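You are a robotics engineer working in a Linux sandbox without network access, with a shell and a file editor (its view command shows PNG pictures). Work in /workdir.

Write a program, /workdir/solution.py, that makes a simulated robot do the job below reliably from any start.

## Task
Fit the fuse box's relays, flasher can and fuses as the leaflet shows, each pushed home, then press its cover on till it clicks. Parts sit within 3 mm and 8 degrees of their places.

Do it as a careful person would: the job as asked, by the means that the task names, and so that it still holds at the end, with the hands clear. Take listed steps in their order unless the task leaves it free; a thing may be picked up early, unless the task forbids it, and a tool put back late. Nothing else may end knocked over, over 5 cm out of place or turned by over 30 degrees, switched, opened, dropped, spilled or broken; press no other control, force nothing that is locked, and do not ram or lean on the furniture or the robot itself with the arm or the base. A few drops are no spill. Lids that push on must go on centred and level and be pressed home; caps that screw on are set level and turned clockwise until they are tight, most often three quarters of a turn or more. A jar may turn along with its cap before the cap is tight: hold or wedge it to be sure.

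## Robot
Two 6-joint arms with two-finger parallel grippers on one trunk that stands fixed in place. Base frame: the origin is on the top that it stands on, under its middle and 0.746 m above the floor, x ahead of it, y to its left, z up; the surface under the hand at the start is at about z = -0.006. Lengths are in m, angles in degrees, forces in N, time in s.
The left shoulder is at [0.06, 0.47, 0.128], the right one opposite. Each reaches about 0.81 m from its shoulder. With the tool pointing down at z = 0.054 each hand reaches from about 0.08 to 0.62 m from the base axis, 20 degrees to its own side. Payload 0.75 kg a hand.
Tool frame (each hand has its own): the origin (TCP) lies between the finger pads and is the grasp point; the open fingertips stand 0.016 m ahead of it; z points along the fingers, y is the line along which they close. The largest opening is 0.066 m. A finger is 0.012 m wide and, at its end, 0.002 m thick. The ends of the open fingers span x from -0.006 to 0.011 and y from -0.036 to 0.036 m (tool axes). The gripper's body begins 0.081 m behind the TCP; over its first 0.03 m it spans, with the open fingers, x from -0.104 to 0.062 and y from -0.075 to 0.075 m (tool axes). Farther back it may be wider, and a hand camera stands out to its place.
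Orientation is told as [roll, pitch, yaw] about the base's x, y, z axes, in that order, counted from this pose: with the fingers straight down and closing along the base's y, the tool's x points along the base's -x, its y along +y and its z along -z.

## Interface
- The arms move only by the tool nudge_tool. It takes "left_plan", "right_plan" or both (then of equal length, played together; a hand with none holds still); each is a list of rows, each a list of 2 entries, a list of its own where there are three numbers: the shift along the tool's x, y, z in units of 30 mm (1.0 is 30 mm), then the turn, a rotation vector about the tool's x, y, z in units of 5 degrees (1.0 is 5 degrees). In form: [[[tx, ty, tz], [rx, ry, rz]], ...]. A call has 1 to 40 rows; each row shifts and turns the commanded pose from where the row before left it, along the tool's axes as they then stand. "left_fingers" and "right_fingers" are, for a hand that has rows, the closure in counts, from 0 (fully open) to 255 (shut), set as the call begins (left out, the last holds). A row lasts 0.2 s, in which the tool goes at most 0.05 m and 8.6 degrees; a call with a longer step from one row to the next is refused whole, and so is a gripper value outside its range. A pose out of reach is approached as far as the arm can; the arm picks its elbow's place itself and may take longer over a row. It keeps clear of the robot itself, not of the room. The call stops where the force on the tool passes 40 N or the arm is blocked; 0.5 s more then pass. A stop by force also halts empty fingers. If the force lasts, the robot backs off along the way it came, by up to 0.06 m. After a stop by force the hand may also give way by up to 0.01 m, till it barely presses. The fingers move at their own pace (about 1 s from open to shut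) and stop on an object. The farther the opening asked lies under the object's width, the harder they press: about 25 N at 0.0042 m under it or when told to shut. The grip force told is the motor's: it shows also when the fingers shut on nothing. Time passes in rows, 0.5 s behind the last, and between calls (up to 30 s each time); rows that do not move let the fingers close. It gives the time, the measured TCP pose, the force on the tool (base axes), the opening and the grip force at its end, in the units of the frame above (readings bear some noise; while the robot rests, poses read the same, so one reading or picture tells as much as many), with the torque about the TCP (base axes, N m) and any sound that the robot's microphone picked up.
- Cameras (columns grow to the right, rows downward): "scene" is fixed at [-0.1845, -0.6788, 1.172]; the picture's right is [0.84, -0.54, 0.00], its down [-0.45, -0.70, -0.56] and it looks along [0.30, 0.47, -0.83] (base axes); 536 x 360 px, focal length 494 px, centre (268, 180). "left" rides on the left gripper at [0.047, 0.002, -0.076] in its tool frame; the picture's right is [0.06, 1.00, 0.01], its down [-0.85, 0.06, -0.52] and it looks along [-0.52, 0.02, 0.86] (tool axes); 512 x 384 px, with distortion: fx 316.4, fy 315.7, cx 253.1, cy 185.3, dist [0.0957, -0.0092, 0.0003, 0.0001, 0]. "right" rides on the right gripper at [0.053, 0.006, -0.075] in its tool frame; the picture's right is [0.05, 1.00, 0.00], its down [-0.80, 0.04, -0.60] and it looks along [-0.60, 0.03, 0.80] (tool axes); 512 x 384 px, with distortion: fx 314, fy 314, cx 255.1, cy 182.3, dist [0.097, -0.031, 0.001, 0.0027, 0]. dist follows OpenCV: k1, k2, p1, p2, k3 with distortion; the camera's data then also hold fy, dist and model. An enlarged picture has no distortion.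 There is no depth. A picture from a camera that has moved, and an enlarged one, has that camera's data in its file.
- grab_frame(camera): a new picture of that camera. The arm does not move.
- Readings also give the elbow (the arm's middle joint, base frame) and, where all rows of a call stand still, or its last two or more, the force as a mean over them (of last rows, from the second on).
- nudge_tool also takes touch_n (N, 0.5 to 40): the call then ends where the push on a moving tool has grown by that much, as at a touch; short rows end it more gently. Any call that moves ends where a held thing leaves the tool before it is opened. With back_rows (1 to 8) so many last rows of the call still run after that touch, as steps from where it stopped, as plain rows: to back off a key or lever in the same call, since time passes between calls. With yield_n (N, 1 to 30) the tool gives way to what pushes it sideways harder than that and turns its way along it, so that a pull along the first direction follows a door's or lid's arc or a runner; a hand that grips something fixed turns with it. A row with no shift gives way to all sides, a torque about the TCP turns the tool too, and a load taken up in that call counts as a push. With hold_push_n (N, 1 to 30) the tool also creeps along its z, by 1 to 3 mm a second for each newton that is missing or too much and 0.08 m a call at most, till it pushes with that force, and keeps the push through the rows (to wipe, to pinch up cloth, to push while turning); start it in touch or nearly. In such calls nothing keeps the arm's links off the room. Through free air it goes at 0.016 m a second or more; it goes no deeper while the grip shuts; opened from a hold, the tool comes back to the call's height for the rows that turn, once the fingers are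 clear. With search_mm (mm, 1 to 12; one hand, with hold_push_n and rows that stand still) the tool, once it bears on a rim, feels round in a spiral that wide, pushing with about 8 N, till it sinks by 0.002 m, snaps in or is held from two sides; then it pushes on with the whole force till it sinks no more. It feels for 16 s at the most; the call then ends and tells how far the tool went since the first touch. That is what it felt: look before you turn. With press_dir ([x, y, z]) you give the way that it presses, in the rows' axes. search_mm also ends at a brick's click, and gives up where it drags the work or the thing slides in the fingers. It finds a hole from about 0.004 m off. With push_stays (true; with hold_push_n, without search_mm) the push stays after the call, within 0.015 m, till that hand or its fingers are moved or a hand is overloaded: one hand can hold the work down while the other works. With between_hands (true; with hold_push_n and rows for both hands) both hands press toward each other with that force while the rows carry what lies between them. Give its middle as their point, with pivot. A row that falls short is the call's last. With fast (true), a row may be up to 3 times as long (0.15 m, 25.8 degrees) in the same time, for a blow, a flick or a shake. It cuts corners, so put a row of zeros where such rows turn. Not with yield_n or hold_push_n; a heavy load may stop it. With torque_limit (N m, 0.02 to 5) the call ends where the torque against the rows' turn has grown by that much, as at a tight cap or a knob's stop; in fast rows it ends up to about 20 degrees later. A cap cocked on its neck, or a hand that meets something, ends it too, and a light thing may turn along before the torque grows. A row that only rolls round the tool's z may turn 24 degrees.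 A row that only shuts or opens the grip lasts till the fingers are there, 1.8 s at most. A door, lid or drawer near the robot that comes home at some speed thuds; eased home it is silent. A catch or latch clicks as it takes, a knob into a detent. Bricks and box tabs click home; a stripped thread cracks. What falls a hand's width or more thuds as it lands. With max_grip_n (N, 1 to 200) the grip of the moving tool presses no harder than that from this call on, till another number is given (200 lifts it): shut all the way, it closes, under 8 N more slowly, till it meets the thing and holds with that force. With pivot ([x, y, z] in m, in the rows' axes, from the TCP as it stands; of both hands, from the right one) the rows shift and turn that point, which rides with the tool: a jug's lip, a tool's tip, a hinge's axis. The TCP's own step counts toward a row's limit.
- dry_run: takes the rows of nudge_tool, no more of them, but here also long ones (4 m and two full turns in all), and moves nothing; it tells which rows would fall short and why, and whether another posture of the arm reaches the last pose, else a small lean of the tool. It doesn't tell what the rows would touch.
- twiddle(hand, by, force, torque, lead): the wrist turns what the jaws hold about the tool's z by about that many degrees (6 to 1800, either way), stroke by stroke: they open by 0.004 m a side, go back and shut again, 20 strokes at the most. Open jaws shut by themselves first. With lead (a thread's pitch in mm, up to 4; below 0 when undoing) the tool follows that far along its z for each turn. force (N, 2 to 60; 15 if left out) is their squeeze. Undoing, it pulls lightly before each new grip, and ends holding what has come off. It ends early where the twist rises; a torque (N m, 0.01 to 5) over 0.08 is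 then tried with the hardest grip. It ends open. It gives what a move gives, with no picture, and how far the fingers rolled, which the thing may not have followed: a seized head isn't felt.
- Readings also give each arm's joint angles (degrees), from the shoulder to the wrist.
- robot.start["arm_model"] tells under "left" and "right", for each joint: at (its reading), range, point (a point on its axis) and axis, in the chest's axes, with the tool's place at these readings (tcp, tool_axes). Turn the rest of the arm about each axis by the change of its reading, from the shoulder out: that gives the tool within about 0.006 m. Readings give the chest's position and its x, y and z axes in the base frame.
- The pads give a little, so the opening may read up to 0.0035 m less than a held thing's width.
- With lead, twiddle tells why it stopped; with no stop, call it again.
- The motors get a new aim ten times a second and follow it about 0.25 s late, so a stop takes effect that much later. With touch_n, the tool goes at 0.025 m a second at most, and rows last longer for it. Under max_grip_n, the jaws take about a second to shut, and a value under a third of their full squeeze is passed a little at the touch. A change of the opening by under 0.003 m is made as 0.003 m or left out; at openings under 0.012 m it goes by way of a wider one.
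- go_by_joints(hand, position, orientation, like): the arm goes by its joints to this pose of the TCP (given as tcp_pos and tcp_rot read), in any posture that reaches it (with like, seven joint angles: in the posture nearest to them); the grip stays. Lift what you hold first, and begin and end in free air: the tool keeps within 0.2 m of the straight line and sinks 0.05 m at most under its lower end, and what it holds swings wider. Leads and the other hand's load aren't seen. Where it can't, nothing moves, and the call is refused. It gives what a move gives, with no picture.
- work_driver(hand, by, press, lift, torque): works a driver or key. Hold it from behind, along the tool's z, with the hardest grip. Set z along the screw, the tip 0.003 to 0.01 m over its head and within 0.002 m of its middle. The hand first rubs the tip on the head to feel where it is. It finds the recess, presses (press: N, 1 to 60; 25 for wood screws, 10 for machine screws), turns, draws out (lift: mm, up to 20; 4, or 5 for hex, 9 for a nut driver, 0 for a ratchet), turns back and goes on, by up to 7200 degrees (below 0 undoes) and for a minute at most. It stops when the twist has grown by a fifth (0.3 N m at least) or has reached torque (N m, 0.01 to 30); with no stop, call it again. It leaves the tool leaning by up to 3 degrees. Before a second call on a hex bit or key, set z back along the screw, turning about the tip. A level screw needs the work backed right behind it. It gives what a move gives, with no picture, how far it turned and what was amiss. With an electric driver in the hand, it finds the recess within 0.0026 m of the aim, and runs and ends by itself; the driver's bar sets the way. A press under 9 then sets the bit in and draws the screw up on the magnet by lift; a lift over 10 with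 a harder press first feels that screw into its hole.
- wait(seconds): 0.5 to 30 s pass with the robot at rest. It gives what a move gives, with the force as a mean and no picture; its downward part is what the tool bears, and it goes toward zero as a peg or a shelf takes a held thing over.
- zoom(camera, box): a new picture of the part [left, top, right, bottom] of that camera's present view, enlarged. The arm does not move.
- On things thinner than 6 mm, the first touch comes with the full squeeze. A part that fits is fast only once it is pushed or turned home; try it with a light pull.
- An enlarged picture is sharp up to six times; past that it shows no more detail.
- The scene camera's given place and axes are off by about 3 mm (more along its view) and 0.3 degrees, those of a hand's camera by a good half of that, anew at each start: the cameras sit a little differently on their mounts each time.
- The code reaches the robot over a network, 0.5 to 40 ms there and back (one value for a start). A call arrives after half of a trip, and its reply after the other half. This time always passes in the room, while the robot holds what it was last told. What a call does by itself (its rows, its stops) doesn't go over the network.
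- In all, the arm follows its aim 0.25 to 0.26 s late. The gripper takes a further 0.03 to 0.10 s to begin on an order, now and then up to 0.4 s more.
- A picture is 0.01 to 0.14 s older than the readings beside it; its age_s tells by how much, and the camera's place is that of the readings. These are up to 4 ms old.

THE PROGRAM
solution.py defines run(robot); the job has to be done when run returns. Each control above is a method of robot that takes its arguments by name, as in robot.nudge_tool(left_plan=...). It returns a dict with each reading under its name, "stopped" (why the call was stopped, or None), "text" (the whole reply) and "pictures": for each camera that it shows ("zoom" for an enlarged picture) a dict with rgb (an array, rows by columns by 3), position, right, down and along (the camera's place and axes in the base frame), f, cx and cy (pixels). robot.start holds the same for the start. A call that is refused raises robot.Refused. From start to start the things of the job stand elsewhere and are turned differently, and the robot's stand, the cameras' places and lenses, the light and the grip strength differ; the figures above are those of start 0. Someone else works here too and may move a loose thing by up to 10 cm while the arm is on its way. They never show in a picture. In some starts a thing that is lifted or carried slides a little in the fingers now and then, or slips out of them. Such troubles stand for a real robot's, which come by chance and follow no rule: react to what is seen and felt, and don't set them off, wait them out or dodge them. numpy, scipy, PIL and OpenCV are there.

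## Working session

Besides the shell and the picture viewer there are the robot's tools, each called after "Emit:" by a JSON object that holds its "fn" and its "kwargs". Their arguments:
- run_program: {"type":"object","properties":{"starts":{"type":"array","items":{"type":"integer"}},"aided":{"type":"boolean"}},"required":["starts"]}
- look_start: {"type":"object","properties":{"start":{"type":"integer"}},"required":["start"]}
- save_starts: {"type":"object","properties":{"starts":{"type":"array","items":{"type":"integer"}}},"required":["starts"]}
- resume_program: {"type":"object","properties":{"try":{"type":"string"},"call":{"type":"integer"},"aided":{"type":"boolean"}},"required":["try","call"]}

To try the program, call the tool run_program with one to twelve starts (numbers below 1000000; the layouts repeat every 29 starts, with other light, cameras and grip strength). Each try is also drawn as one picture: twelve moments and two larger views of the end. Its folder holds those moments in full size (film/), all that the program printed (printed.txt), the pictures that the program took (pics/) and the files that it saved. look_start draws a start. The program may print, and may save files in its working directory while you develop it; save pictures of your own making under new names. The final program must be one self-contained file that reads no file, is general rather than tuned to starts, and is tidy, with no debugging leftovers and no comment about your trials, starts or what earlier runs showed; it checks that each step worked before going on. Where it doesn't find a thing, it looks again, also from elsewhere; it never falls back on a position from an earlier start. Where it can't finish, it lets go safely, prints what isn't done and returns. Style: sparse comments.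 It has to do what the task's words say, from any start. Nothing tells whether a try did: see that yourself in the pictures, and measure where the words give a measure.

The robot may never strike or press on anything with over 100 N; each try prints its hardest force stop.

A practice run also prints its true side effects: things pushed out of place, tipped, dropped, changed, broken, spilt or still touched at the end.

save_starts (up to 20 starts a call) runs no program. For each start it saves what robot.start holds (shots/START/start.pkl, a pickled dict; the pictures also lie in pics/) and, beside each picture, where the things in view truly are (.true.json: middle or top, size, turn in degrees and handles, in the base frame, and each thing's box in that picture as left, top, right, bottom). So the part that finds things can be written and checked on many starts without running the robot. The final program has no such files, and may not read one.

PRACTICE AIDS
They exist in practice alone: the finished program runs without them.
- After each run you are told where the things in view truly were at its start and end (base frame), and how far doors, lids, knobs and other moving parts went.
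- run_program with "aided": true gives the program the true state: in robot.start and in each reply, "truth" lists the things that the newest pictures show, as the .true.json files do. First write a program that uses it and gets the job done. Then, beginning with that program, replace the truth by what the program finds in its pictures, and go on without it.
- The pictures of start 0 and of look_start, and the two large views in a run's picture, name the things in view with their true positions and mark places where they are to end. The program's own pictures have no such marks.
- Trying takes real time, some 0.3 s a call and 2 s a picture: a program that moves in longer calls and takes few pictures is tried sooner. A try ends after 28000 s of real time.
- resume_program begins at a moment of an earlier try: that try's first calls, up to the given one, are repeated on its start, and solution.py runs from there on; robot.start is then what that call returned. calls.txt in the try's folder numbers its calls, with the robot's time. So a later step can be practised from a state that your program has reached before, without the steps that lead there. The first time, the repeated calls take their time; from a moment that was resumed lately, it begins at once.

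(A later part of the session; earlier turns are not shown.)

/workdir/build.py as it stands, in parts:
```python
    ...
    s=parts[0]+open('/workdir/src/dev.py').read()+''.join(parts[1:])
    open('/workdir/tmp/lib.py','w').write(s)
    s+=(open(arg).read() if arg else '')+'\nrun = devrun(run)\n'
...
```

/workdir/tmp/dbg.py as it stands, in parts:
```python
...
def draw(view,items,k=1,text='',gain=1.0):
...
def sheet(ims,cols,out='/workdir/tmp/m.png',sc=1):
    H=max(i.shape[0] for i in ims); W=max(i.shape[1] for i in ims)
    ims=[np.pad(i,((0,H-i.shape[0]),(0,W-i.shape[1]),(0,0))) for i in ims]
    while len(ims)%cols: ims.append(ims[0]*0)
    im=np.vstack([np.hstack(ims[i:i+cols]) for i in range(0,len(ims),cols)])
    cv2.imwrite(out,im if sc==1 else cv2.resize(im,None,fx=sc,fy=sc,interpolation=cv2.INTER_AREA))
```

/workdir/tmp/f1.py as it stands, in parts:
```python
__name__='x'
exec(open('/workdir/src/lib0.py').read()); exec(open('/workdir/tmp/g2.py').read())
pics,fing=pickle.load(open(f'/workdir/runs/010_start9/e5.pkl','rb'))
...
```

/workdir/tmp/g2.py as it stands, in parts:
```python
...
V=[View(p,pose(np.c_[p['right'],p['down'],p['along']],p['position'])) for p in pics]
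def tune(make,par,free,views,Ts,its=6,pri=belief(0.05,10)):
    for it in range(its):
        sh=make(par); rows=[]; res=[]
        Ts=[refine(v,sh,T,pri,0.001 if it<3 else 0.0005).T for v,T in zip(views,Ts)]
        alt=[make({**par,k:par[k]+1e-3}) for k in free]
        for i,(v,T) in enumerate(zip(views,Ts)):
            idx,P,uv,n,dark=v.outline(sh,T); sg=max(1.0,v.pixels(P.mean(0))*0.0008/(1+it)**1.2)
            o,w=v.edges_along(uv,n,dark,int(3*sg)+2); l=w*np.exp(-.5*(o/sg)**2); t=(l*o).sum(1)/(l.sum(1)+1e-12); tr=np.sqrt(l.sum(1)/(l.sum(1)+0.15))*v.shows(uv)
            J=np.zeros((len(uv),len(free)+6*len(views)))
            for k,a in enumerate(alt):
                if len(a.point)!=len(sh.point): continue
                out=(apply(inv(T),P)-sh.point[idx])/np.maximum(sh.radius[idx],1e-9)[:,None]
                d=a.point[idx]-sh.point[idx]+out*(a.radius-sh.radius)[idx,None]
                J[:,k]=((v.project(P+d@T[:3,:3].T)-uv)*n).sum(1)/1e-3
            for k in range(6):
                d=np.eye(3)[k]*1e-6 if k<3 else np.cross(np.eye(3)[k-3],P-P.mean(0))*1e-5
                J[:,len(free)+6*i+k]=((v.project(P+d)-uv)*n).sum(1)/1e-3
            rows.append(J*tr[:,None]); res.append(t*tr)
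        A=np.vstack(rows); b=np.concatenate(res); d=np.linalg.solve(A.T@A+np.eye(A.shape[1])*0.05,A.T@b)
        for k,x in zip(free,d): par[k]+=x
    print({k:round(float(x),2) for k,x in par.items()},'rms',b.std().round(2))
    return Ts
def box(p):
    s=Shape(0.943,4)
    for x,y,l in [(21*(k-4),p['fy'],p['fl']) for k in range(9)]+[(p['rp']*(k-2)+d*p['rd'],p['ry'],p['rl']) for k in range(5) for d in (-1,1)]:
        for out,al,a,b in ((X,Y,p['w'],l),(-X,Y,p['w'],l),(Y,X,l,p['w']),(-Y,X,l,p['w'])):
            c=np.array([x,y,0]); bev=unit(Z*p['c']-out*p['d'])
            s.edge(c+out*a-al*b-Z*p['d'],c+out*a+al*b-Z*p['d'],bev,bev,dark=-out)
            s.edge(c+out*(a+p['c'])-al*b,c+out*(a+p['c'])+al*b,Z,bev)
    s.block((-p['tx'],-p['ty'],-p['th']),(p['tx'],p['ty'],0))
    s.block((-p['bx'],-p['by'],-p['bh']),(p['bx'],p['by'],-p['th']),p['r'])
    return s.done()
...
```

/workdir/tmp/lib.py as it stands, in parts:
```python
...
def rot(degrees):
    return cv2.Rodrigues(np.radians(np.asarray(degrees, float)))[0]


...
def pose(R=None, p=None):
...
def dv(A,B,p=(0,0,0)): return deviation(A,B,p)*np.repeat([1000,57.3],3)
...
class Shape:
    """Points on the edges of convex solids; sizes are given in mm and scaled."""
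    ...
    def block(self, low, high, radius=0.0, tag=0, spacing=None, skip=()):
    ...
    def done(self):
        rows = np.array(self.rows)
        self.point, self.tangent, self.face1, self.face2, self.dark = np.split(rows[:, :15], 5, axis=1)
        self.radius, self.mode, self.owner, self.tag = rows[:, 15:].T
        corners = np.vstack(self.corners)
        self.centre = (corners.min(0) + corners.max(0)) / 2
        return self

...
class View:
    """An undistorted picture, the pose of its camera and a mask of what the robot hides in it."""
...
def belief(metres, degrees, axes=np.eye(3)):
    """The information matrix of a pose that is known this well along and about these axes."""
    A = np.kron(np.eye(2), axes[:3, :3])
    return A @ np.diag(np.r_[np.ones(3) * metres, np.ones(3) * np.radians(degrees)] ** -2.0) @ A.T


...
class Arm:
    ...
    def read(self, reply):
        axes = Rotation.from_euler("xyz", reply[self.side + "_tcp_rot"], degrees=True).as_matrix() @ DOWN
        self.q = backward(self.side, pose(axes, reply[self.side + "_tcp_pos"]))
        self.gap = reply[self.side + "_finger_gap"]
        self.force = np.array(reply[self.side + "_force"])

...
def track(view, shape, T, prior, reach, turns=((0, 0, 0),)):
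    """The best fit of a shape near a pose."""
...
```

View /workdir/tmp/m.png

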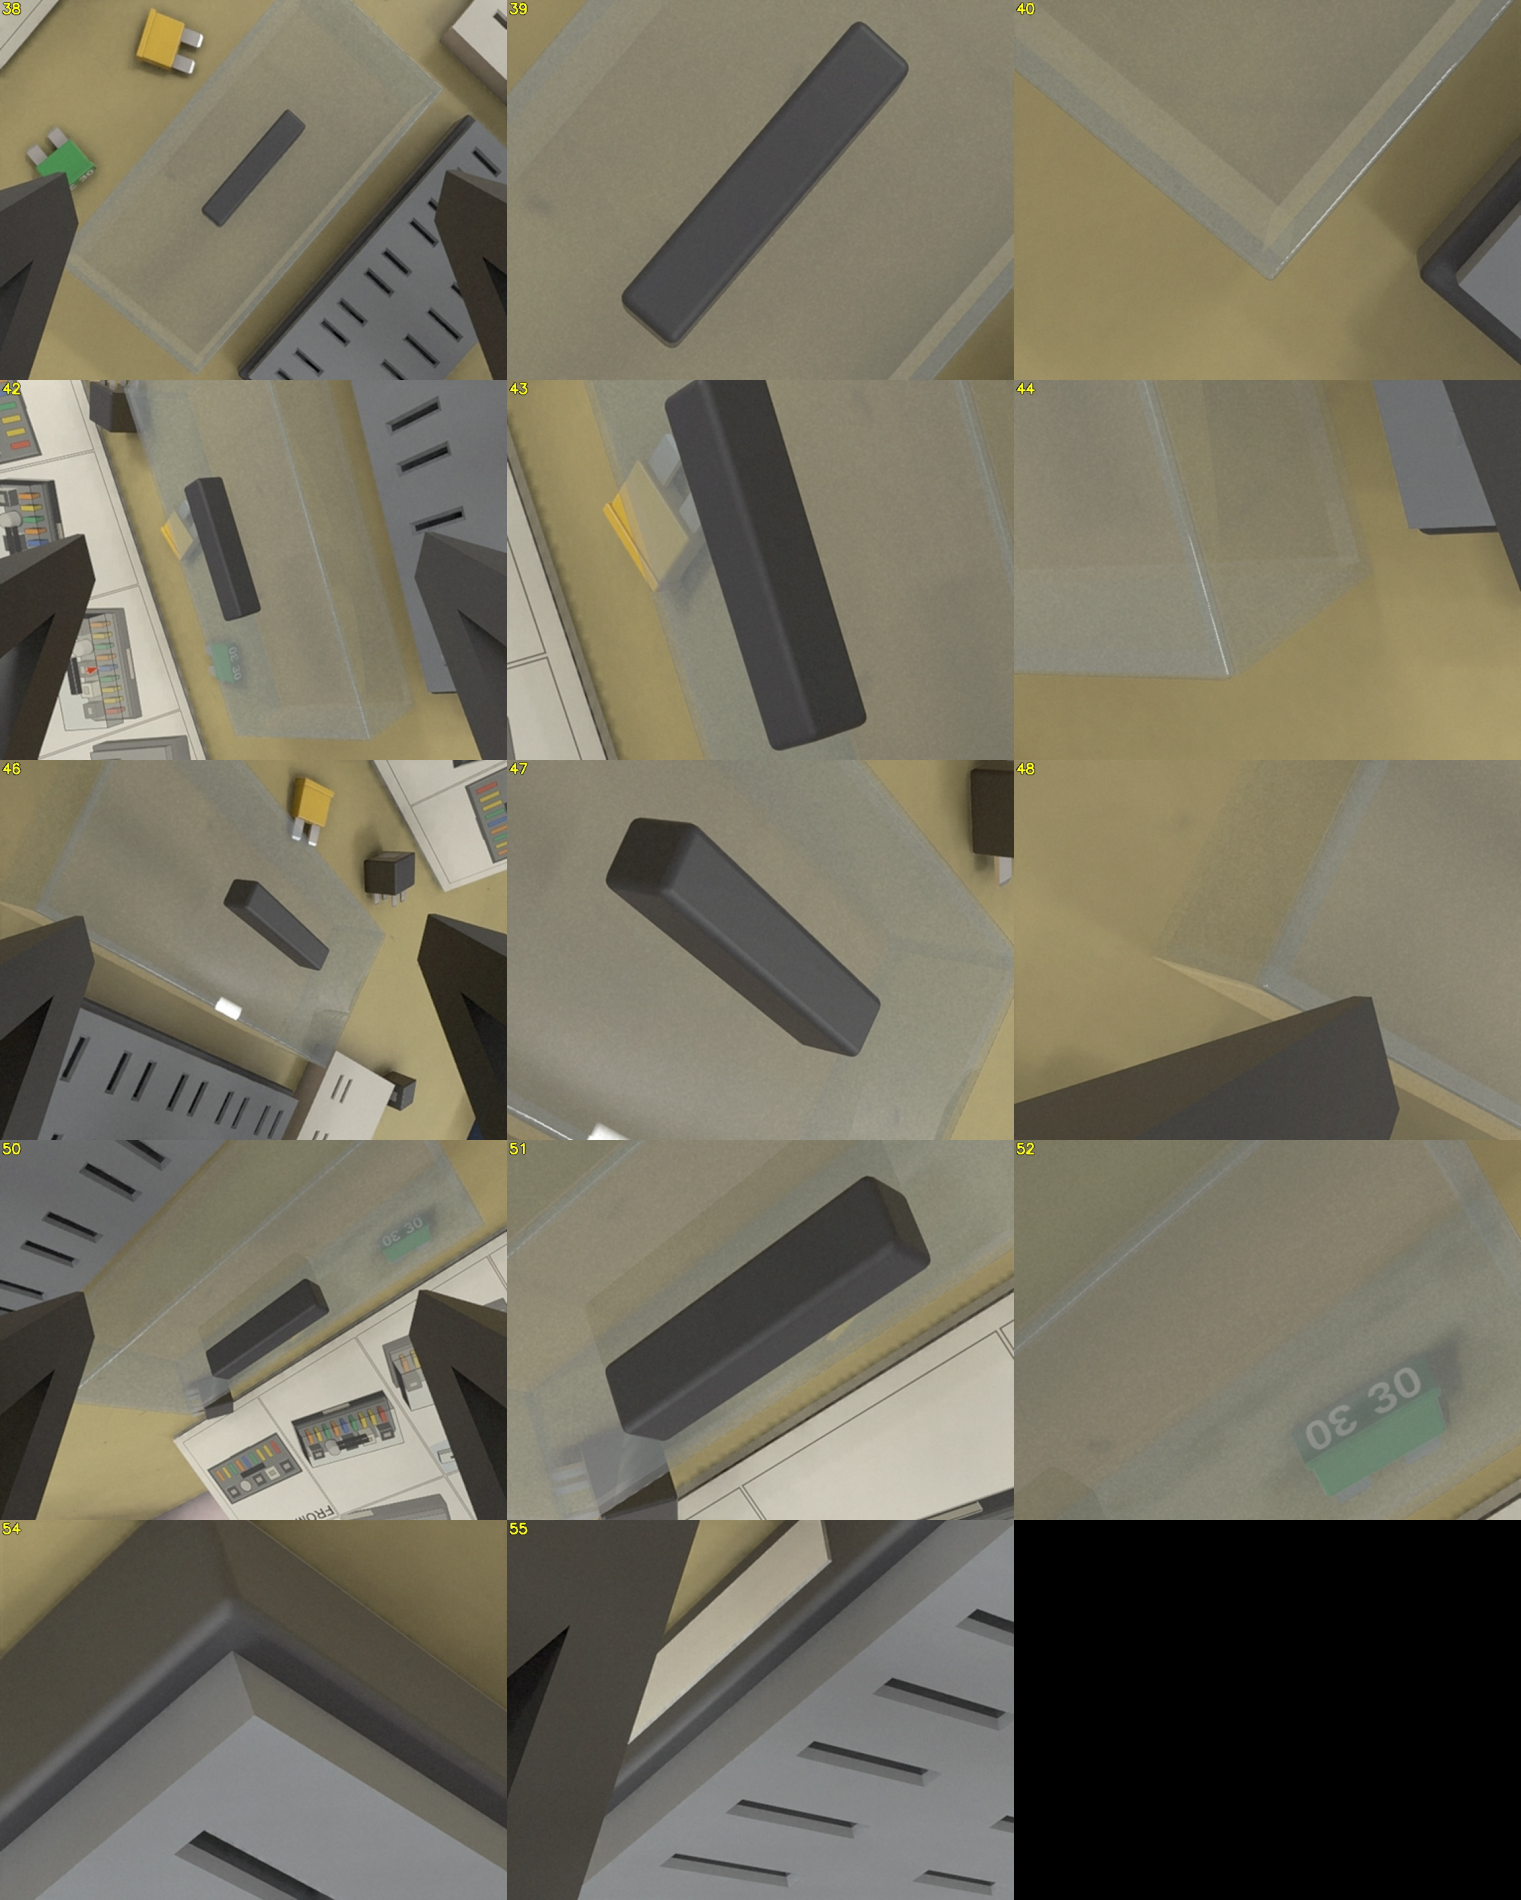

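```bash
cd /workdir && cat > tmp/off.py <<'EOF'
exec(open('/workdir/tmp/lib.py').read()); exec(open('/workdir/tmp/dbg.py').read())
def mk(d):
    v=View(dict(rgb=cv2.imdecode(d['jpg'],1),f=d['f'],cx=d['cx'],cy=d['cy']),d['camera']); v.hidden=np.unpackbits(d['hidden']).reshape(v.hidden.shape); v.d=d; v.number=d['n']; return v
def views(run,tag=None): return {d['n']:mk(d) for d in pickle.load(open(glob.glob(f'/workdir/runs/{run}/data.pkl')[0],'rb'))['views'] if tag is None or d['tag'].startswith(tag)}
def log(*a): print(*a)
s_=open('/workdir/tmp/g2.py').read(); exec(s_[s_.index('def tune'):s_.index('def box(')])
EOF
cat > tmp/k1.py <<'EOF'
exec(open('/workdir/tmp/off.py').read()); V=views('014_start9','cover')
def cov(p):
    s=Shape(0.944,1.5); s.block((-p['a'],-p['b'],-p['h']),(p['a'],p['b'],0),p['r'])
    s.block((-p['A'],-p['B'],-p['H']),(p['A'],p['B'],-p['t']),0.3,spacing=5); return s.done()
par=dict(a=30,b=5,h=12,r=1.5,A=106.5,B=50.5,H=61.5,t=12); sh=cov(par); T0=pose(rot(Z*-81),(0.36,0.014,0.054)); vs=[V[k] for k in (38,39,42,43,46,47,50,51)]; Ts=[]
for v in vs:
    f=track(v,sh,T0,belief(0.003,0.5),0.008,[Z*a for a in(-2,0,2)]); Ts.append(f.T); print(round(f.score,2),f.T[:3,3]*1000)
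Ts=tune(cov,par,['a','b','h','r','B','H','t'],vs,Ts,8,belief(0.003,0.5))
for T in Ts: print(dv(T,T0))
sheet([draw(v,[(cov(par),T)],gain=1.3) for v,T in zip(vs,Ts)][:6],3)
import json
for s in range(0,29,3):
    T={t['name']:t['size'] for t in json.load(open(f'shots/{s}/pics/000_scene.true.json'))['things']}
    if 'fuse box cover' in T and 'fuse box' in T: print(np.array(T['fuse box cover'])/T['fuse box'][0]*214,np.array(T.get('red fuse',0))/T['fuse box'][0]*214)
EOF
python tmp/k1.py
```

```text
0.45 [358.01  17.38  58.02]
0.58 [357.56  18.12  57.03]
0.39 [355.23  10.03  55.68]
0.45 [356.88  18.08  64.04]
0.45 [360.21  15.12  49.81]
0.42 [356.24  20.15  55.05]
0.53 [361.81  14.8   47.7 ]
0.38 [359.25  19.12  54.61]
{'a': 30.39, 'b': 4.64, 'h': 13.89, 'r': 0.5, 'A': 106.5, 'B': 49.75, 'H': 61.54, 't': 11.31} rms 0.32
[-2.68  5.12  6.01  1.1  -2.68 -0.26]
[-3.13  4.67  8.68 -0.39 -0.97  0.36]
[-3.86 -3.69  0.86  0.09  2.09  0.39]
[-0.54  4.26  7.65  0.22  1.36  0.24]
[-0.29  0.88 -3.16  0.39  0.11  0.16]
[-5.37  8.63  4.06  1.13  0.85  0.54]
[ 0.81  0.62 -6.11 -0.17 -1.19 -0.59]
[-4.78  5.51  2.54  0.8  -0.05  1.25]
[212.94 100.64  62.5 ] [ 9.53 29.66 33.9 ]
[212.94 101.14  61.75] [ 8.52 28.75 34.07]
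[212.93 100.58  62.06] [ 8.56 28.89 33.17]
[212.94 100.64  61.45] [ 8.48 29.66 33.9 ]
[212.93 100.58  62.06] [ 8.56 28.89 33.17]
[212.96 101.26  62.63] [ 9.4  29.23 33.4 ]
[214.   101.09  62.37] [ 8.6  29.04 33.34]
[212.97 100.83  61.73] [ 9.26 28.81 33.95]
[212.93 100.58  62.06] [ 8.56 28.89 33.17]
[212.95 101.2   62.2 ] [ 9.49 29.52 33.73]
```

View /workdir/tmp/m.png

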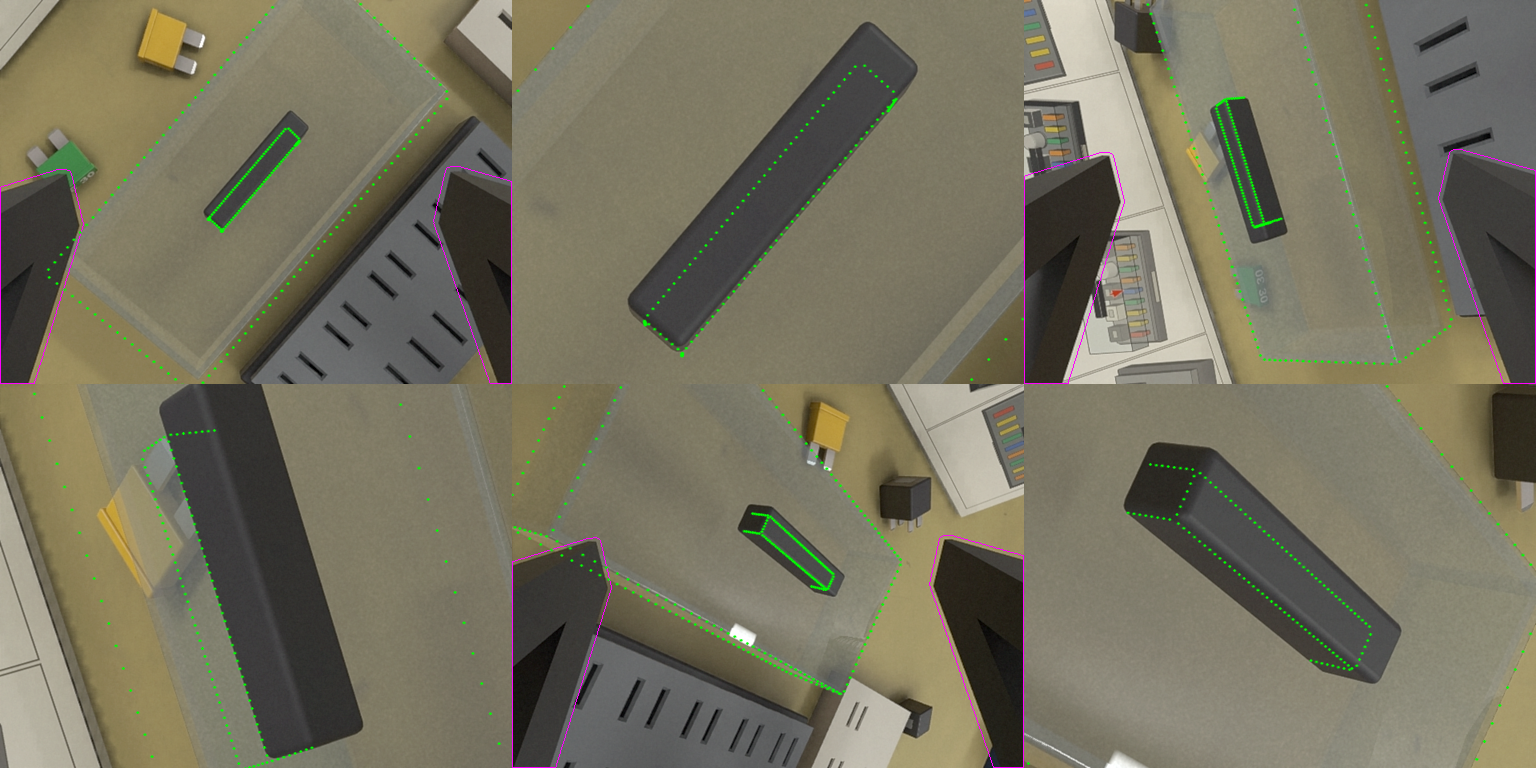

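```bash
cd /workdir && sed -i 's/a=30,b=5,h=12,r=1.5,A=106.5,B=50.5,H=61.5,t=12/a=35,b=7,h=16,r=2,A=106.5,B=50.5,H=62,t=16/; s/(0.36,0.014,0.054)/(0.359,0.015,0.054)/; /^import json/,$d' tmp/k1.py && python tmp/k1.py
```

```text
0.75 [360.73  14.17  53.99]
0.83 [360.82  14.03  51.93]
0.69 [360.21  14.19  53.46]
0.65 [359.14  13.97  54.52]
0.75 [360.81  13.66  53.7 ]
0.72 [360.83  13.96  53.74]
0.74 [359.62  14.04  53.57]
0.64 [358.48  14.45  54.52]
{'a': 34.71, 'b': 6.82, 'h': 15.77, 'r': 1.43, 'A': 106.5, 'B': 50.11, 'H': 61.5, 't': 16.2} rms 0.38
[ 1.53 -0.81  1.33  0.66 -1.05 -0.23]
[ 1.61 -0.8   1.18  1.36  0.83 -0.19]
[ 0.55 -0.74 -0.1  -0.18 -0.71 -0.57]
[-0.13 -0.87  0.6   0.1  -0.29 -0.29]
[ 1.15 -0.22  0.84  0.17  0.45  0.09]
[ 1.92 -1.03 -0.49 -0.81  1.63 -0.35]
[ 0.29 -0.92 -0.32  0.16 -0.52  0.14]
[-0.4  -0.51  0.33  0.31 -0.22  0.08]
```

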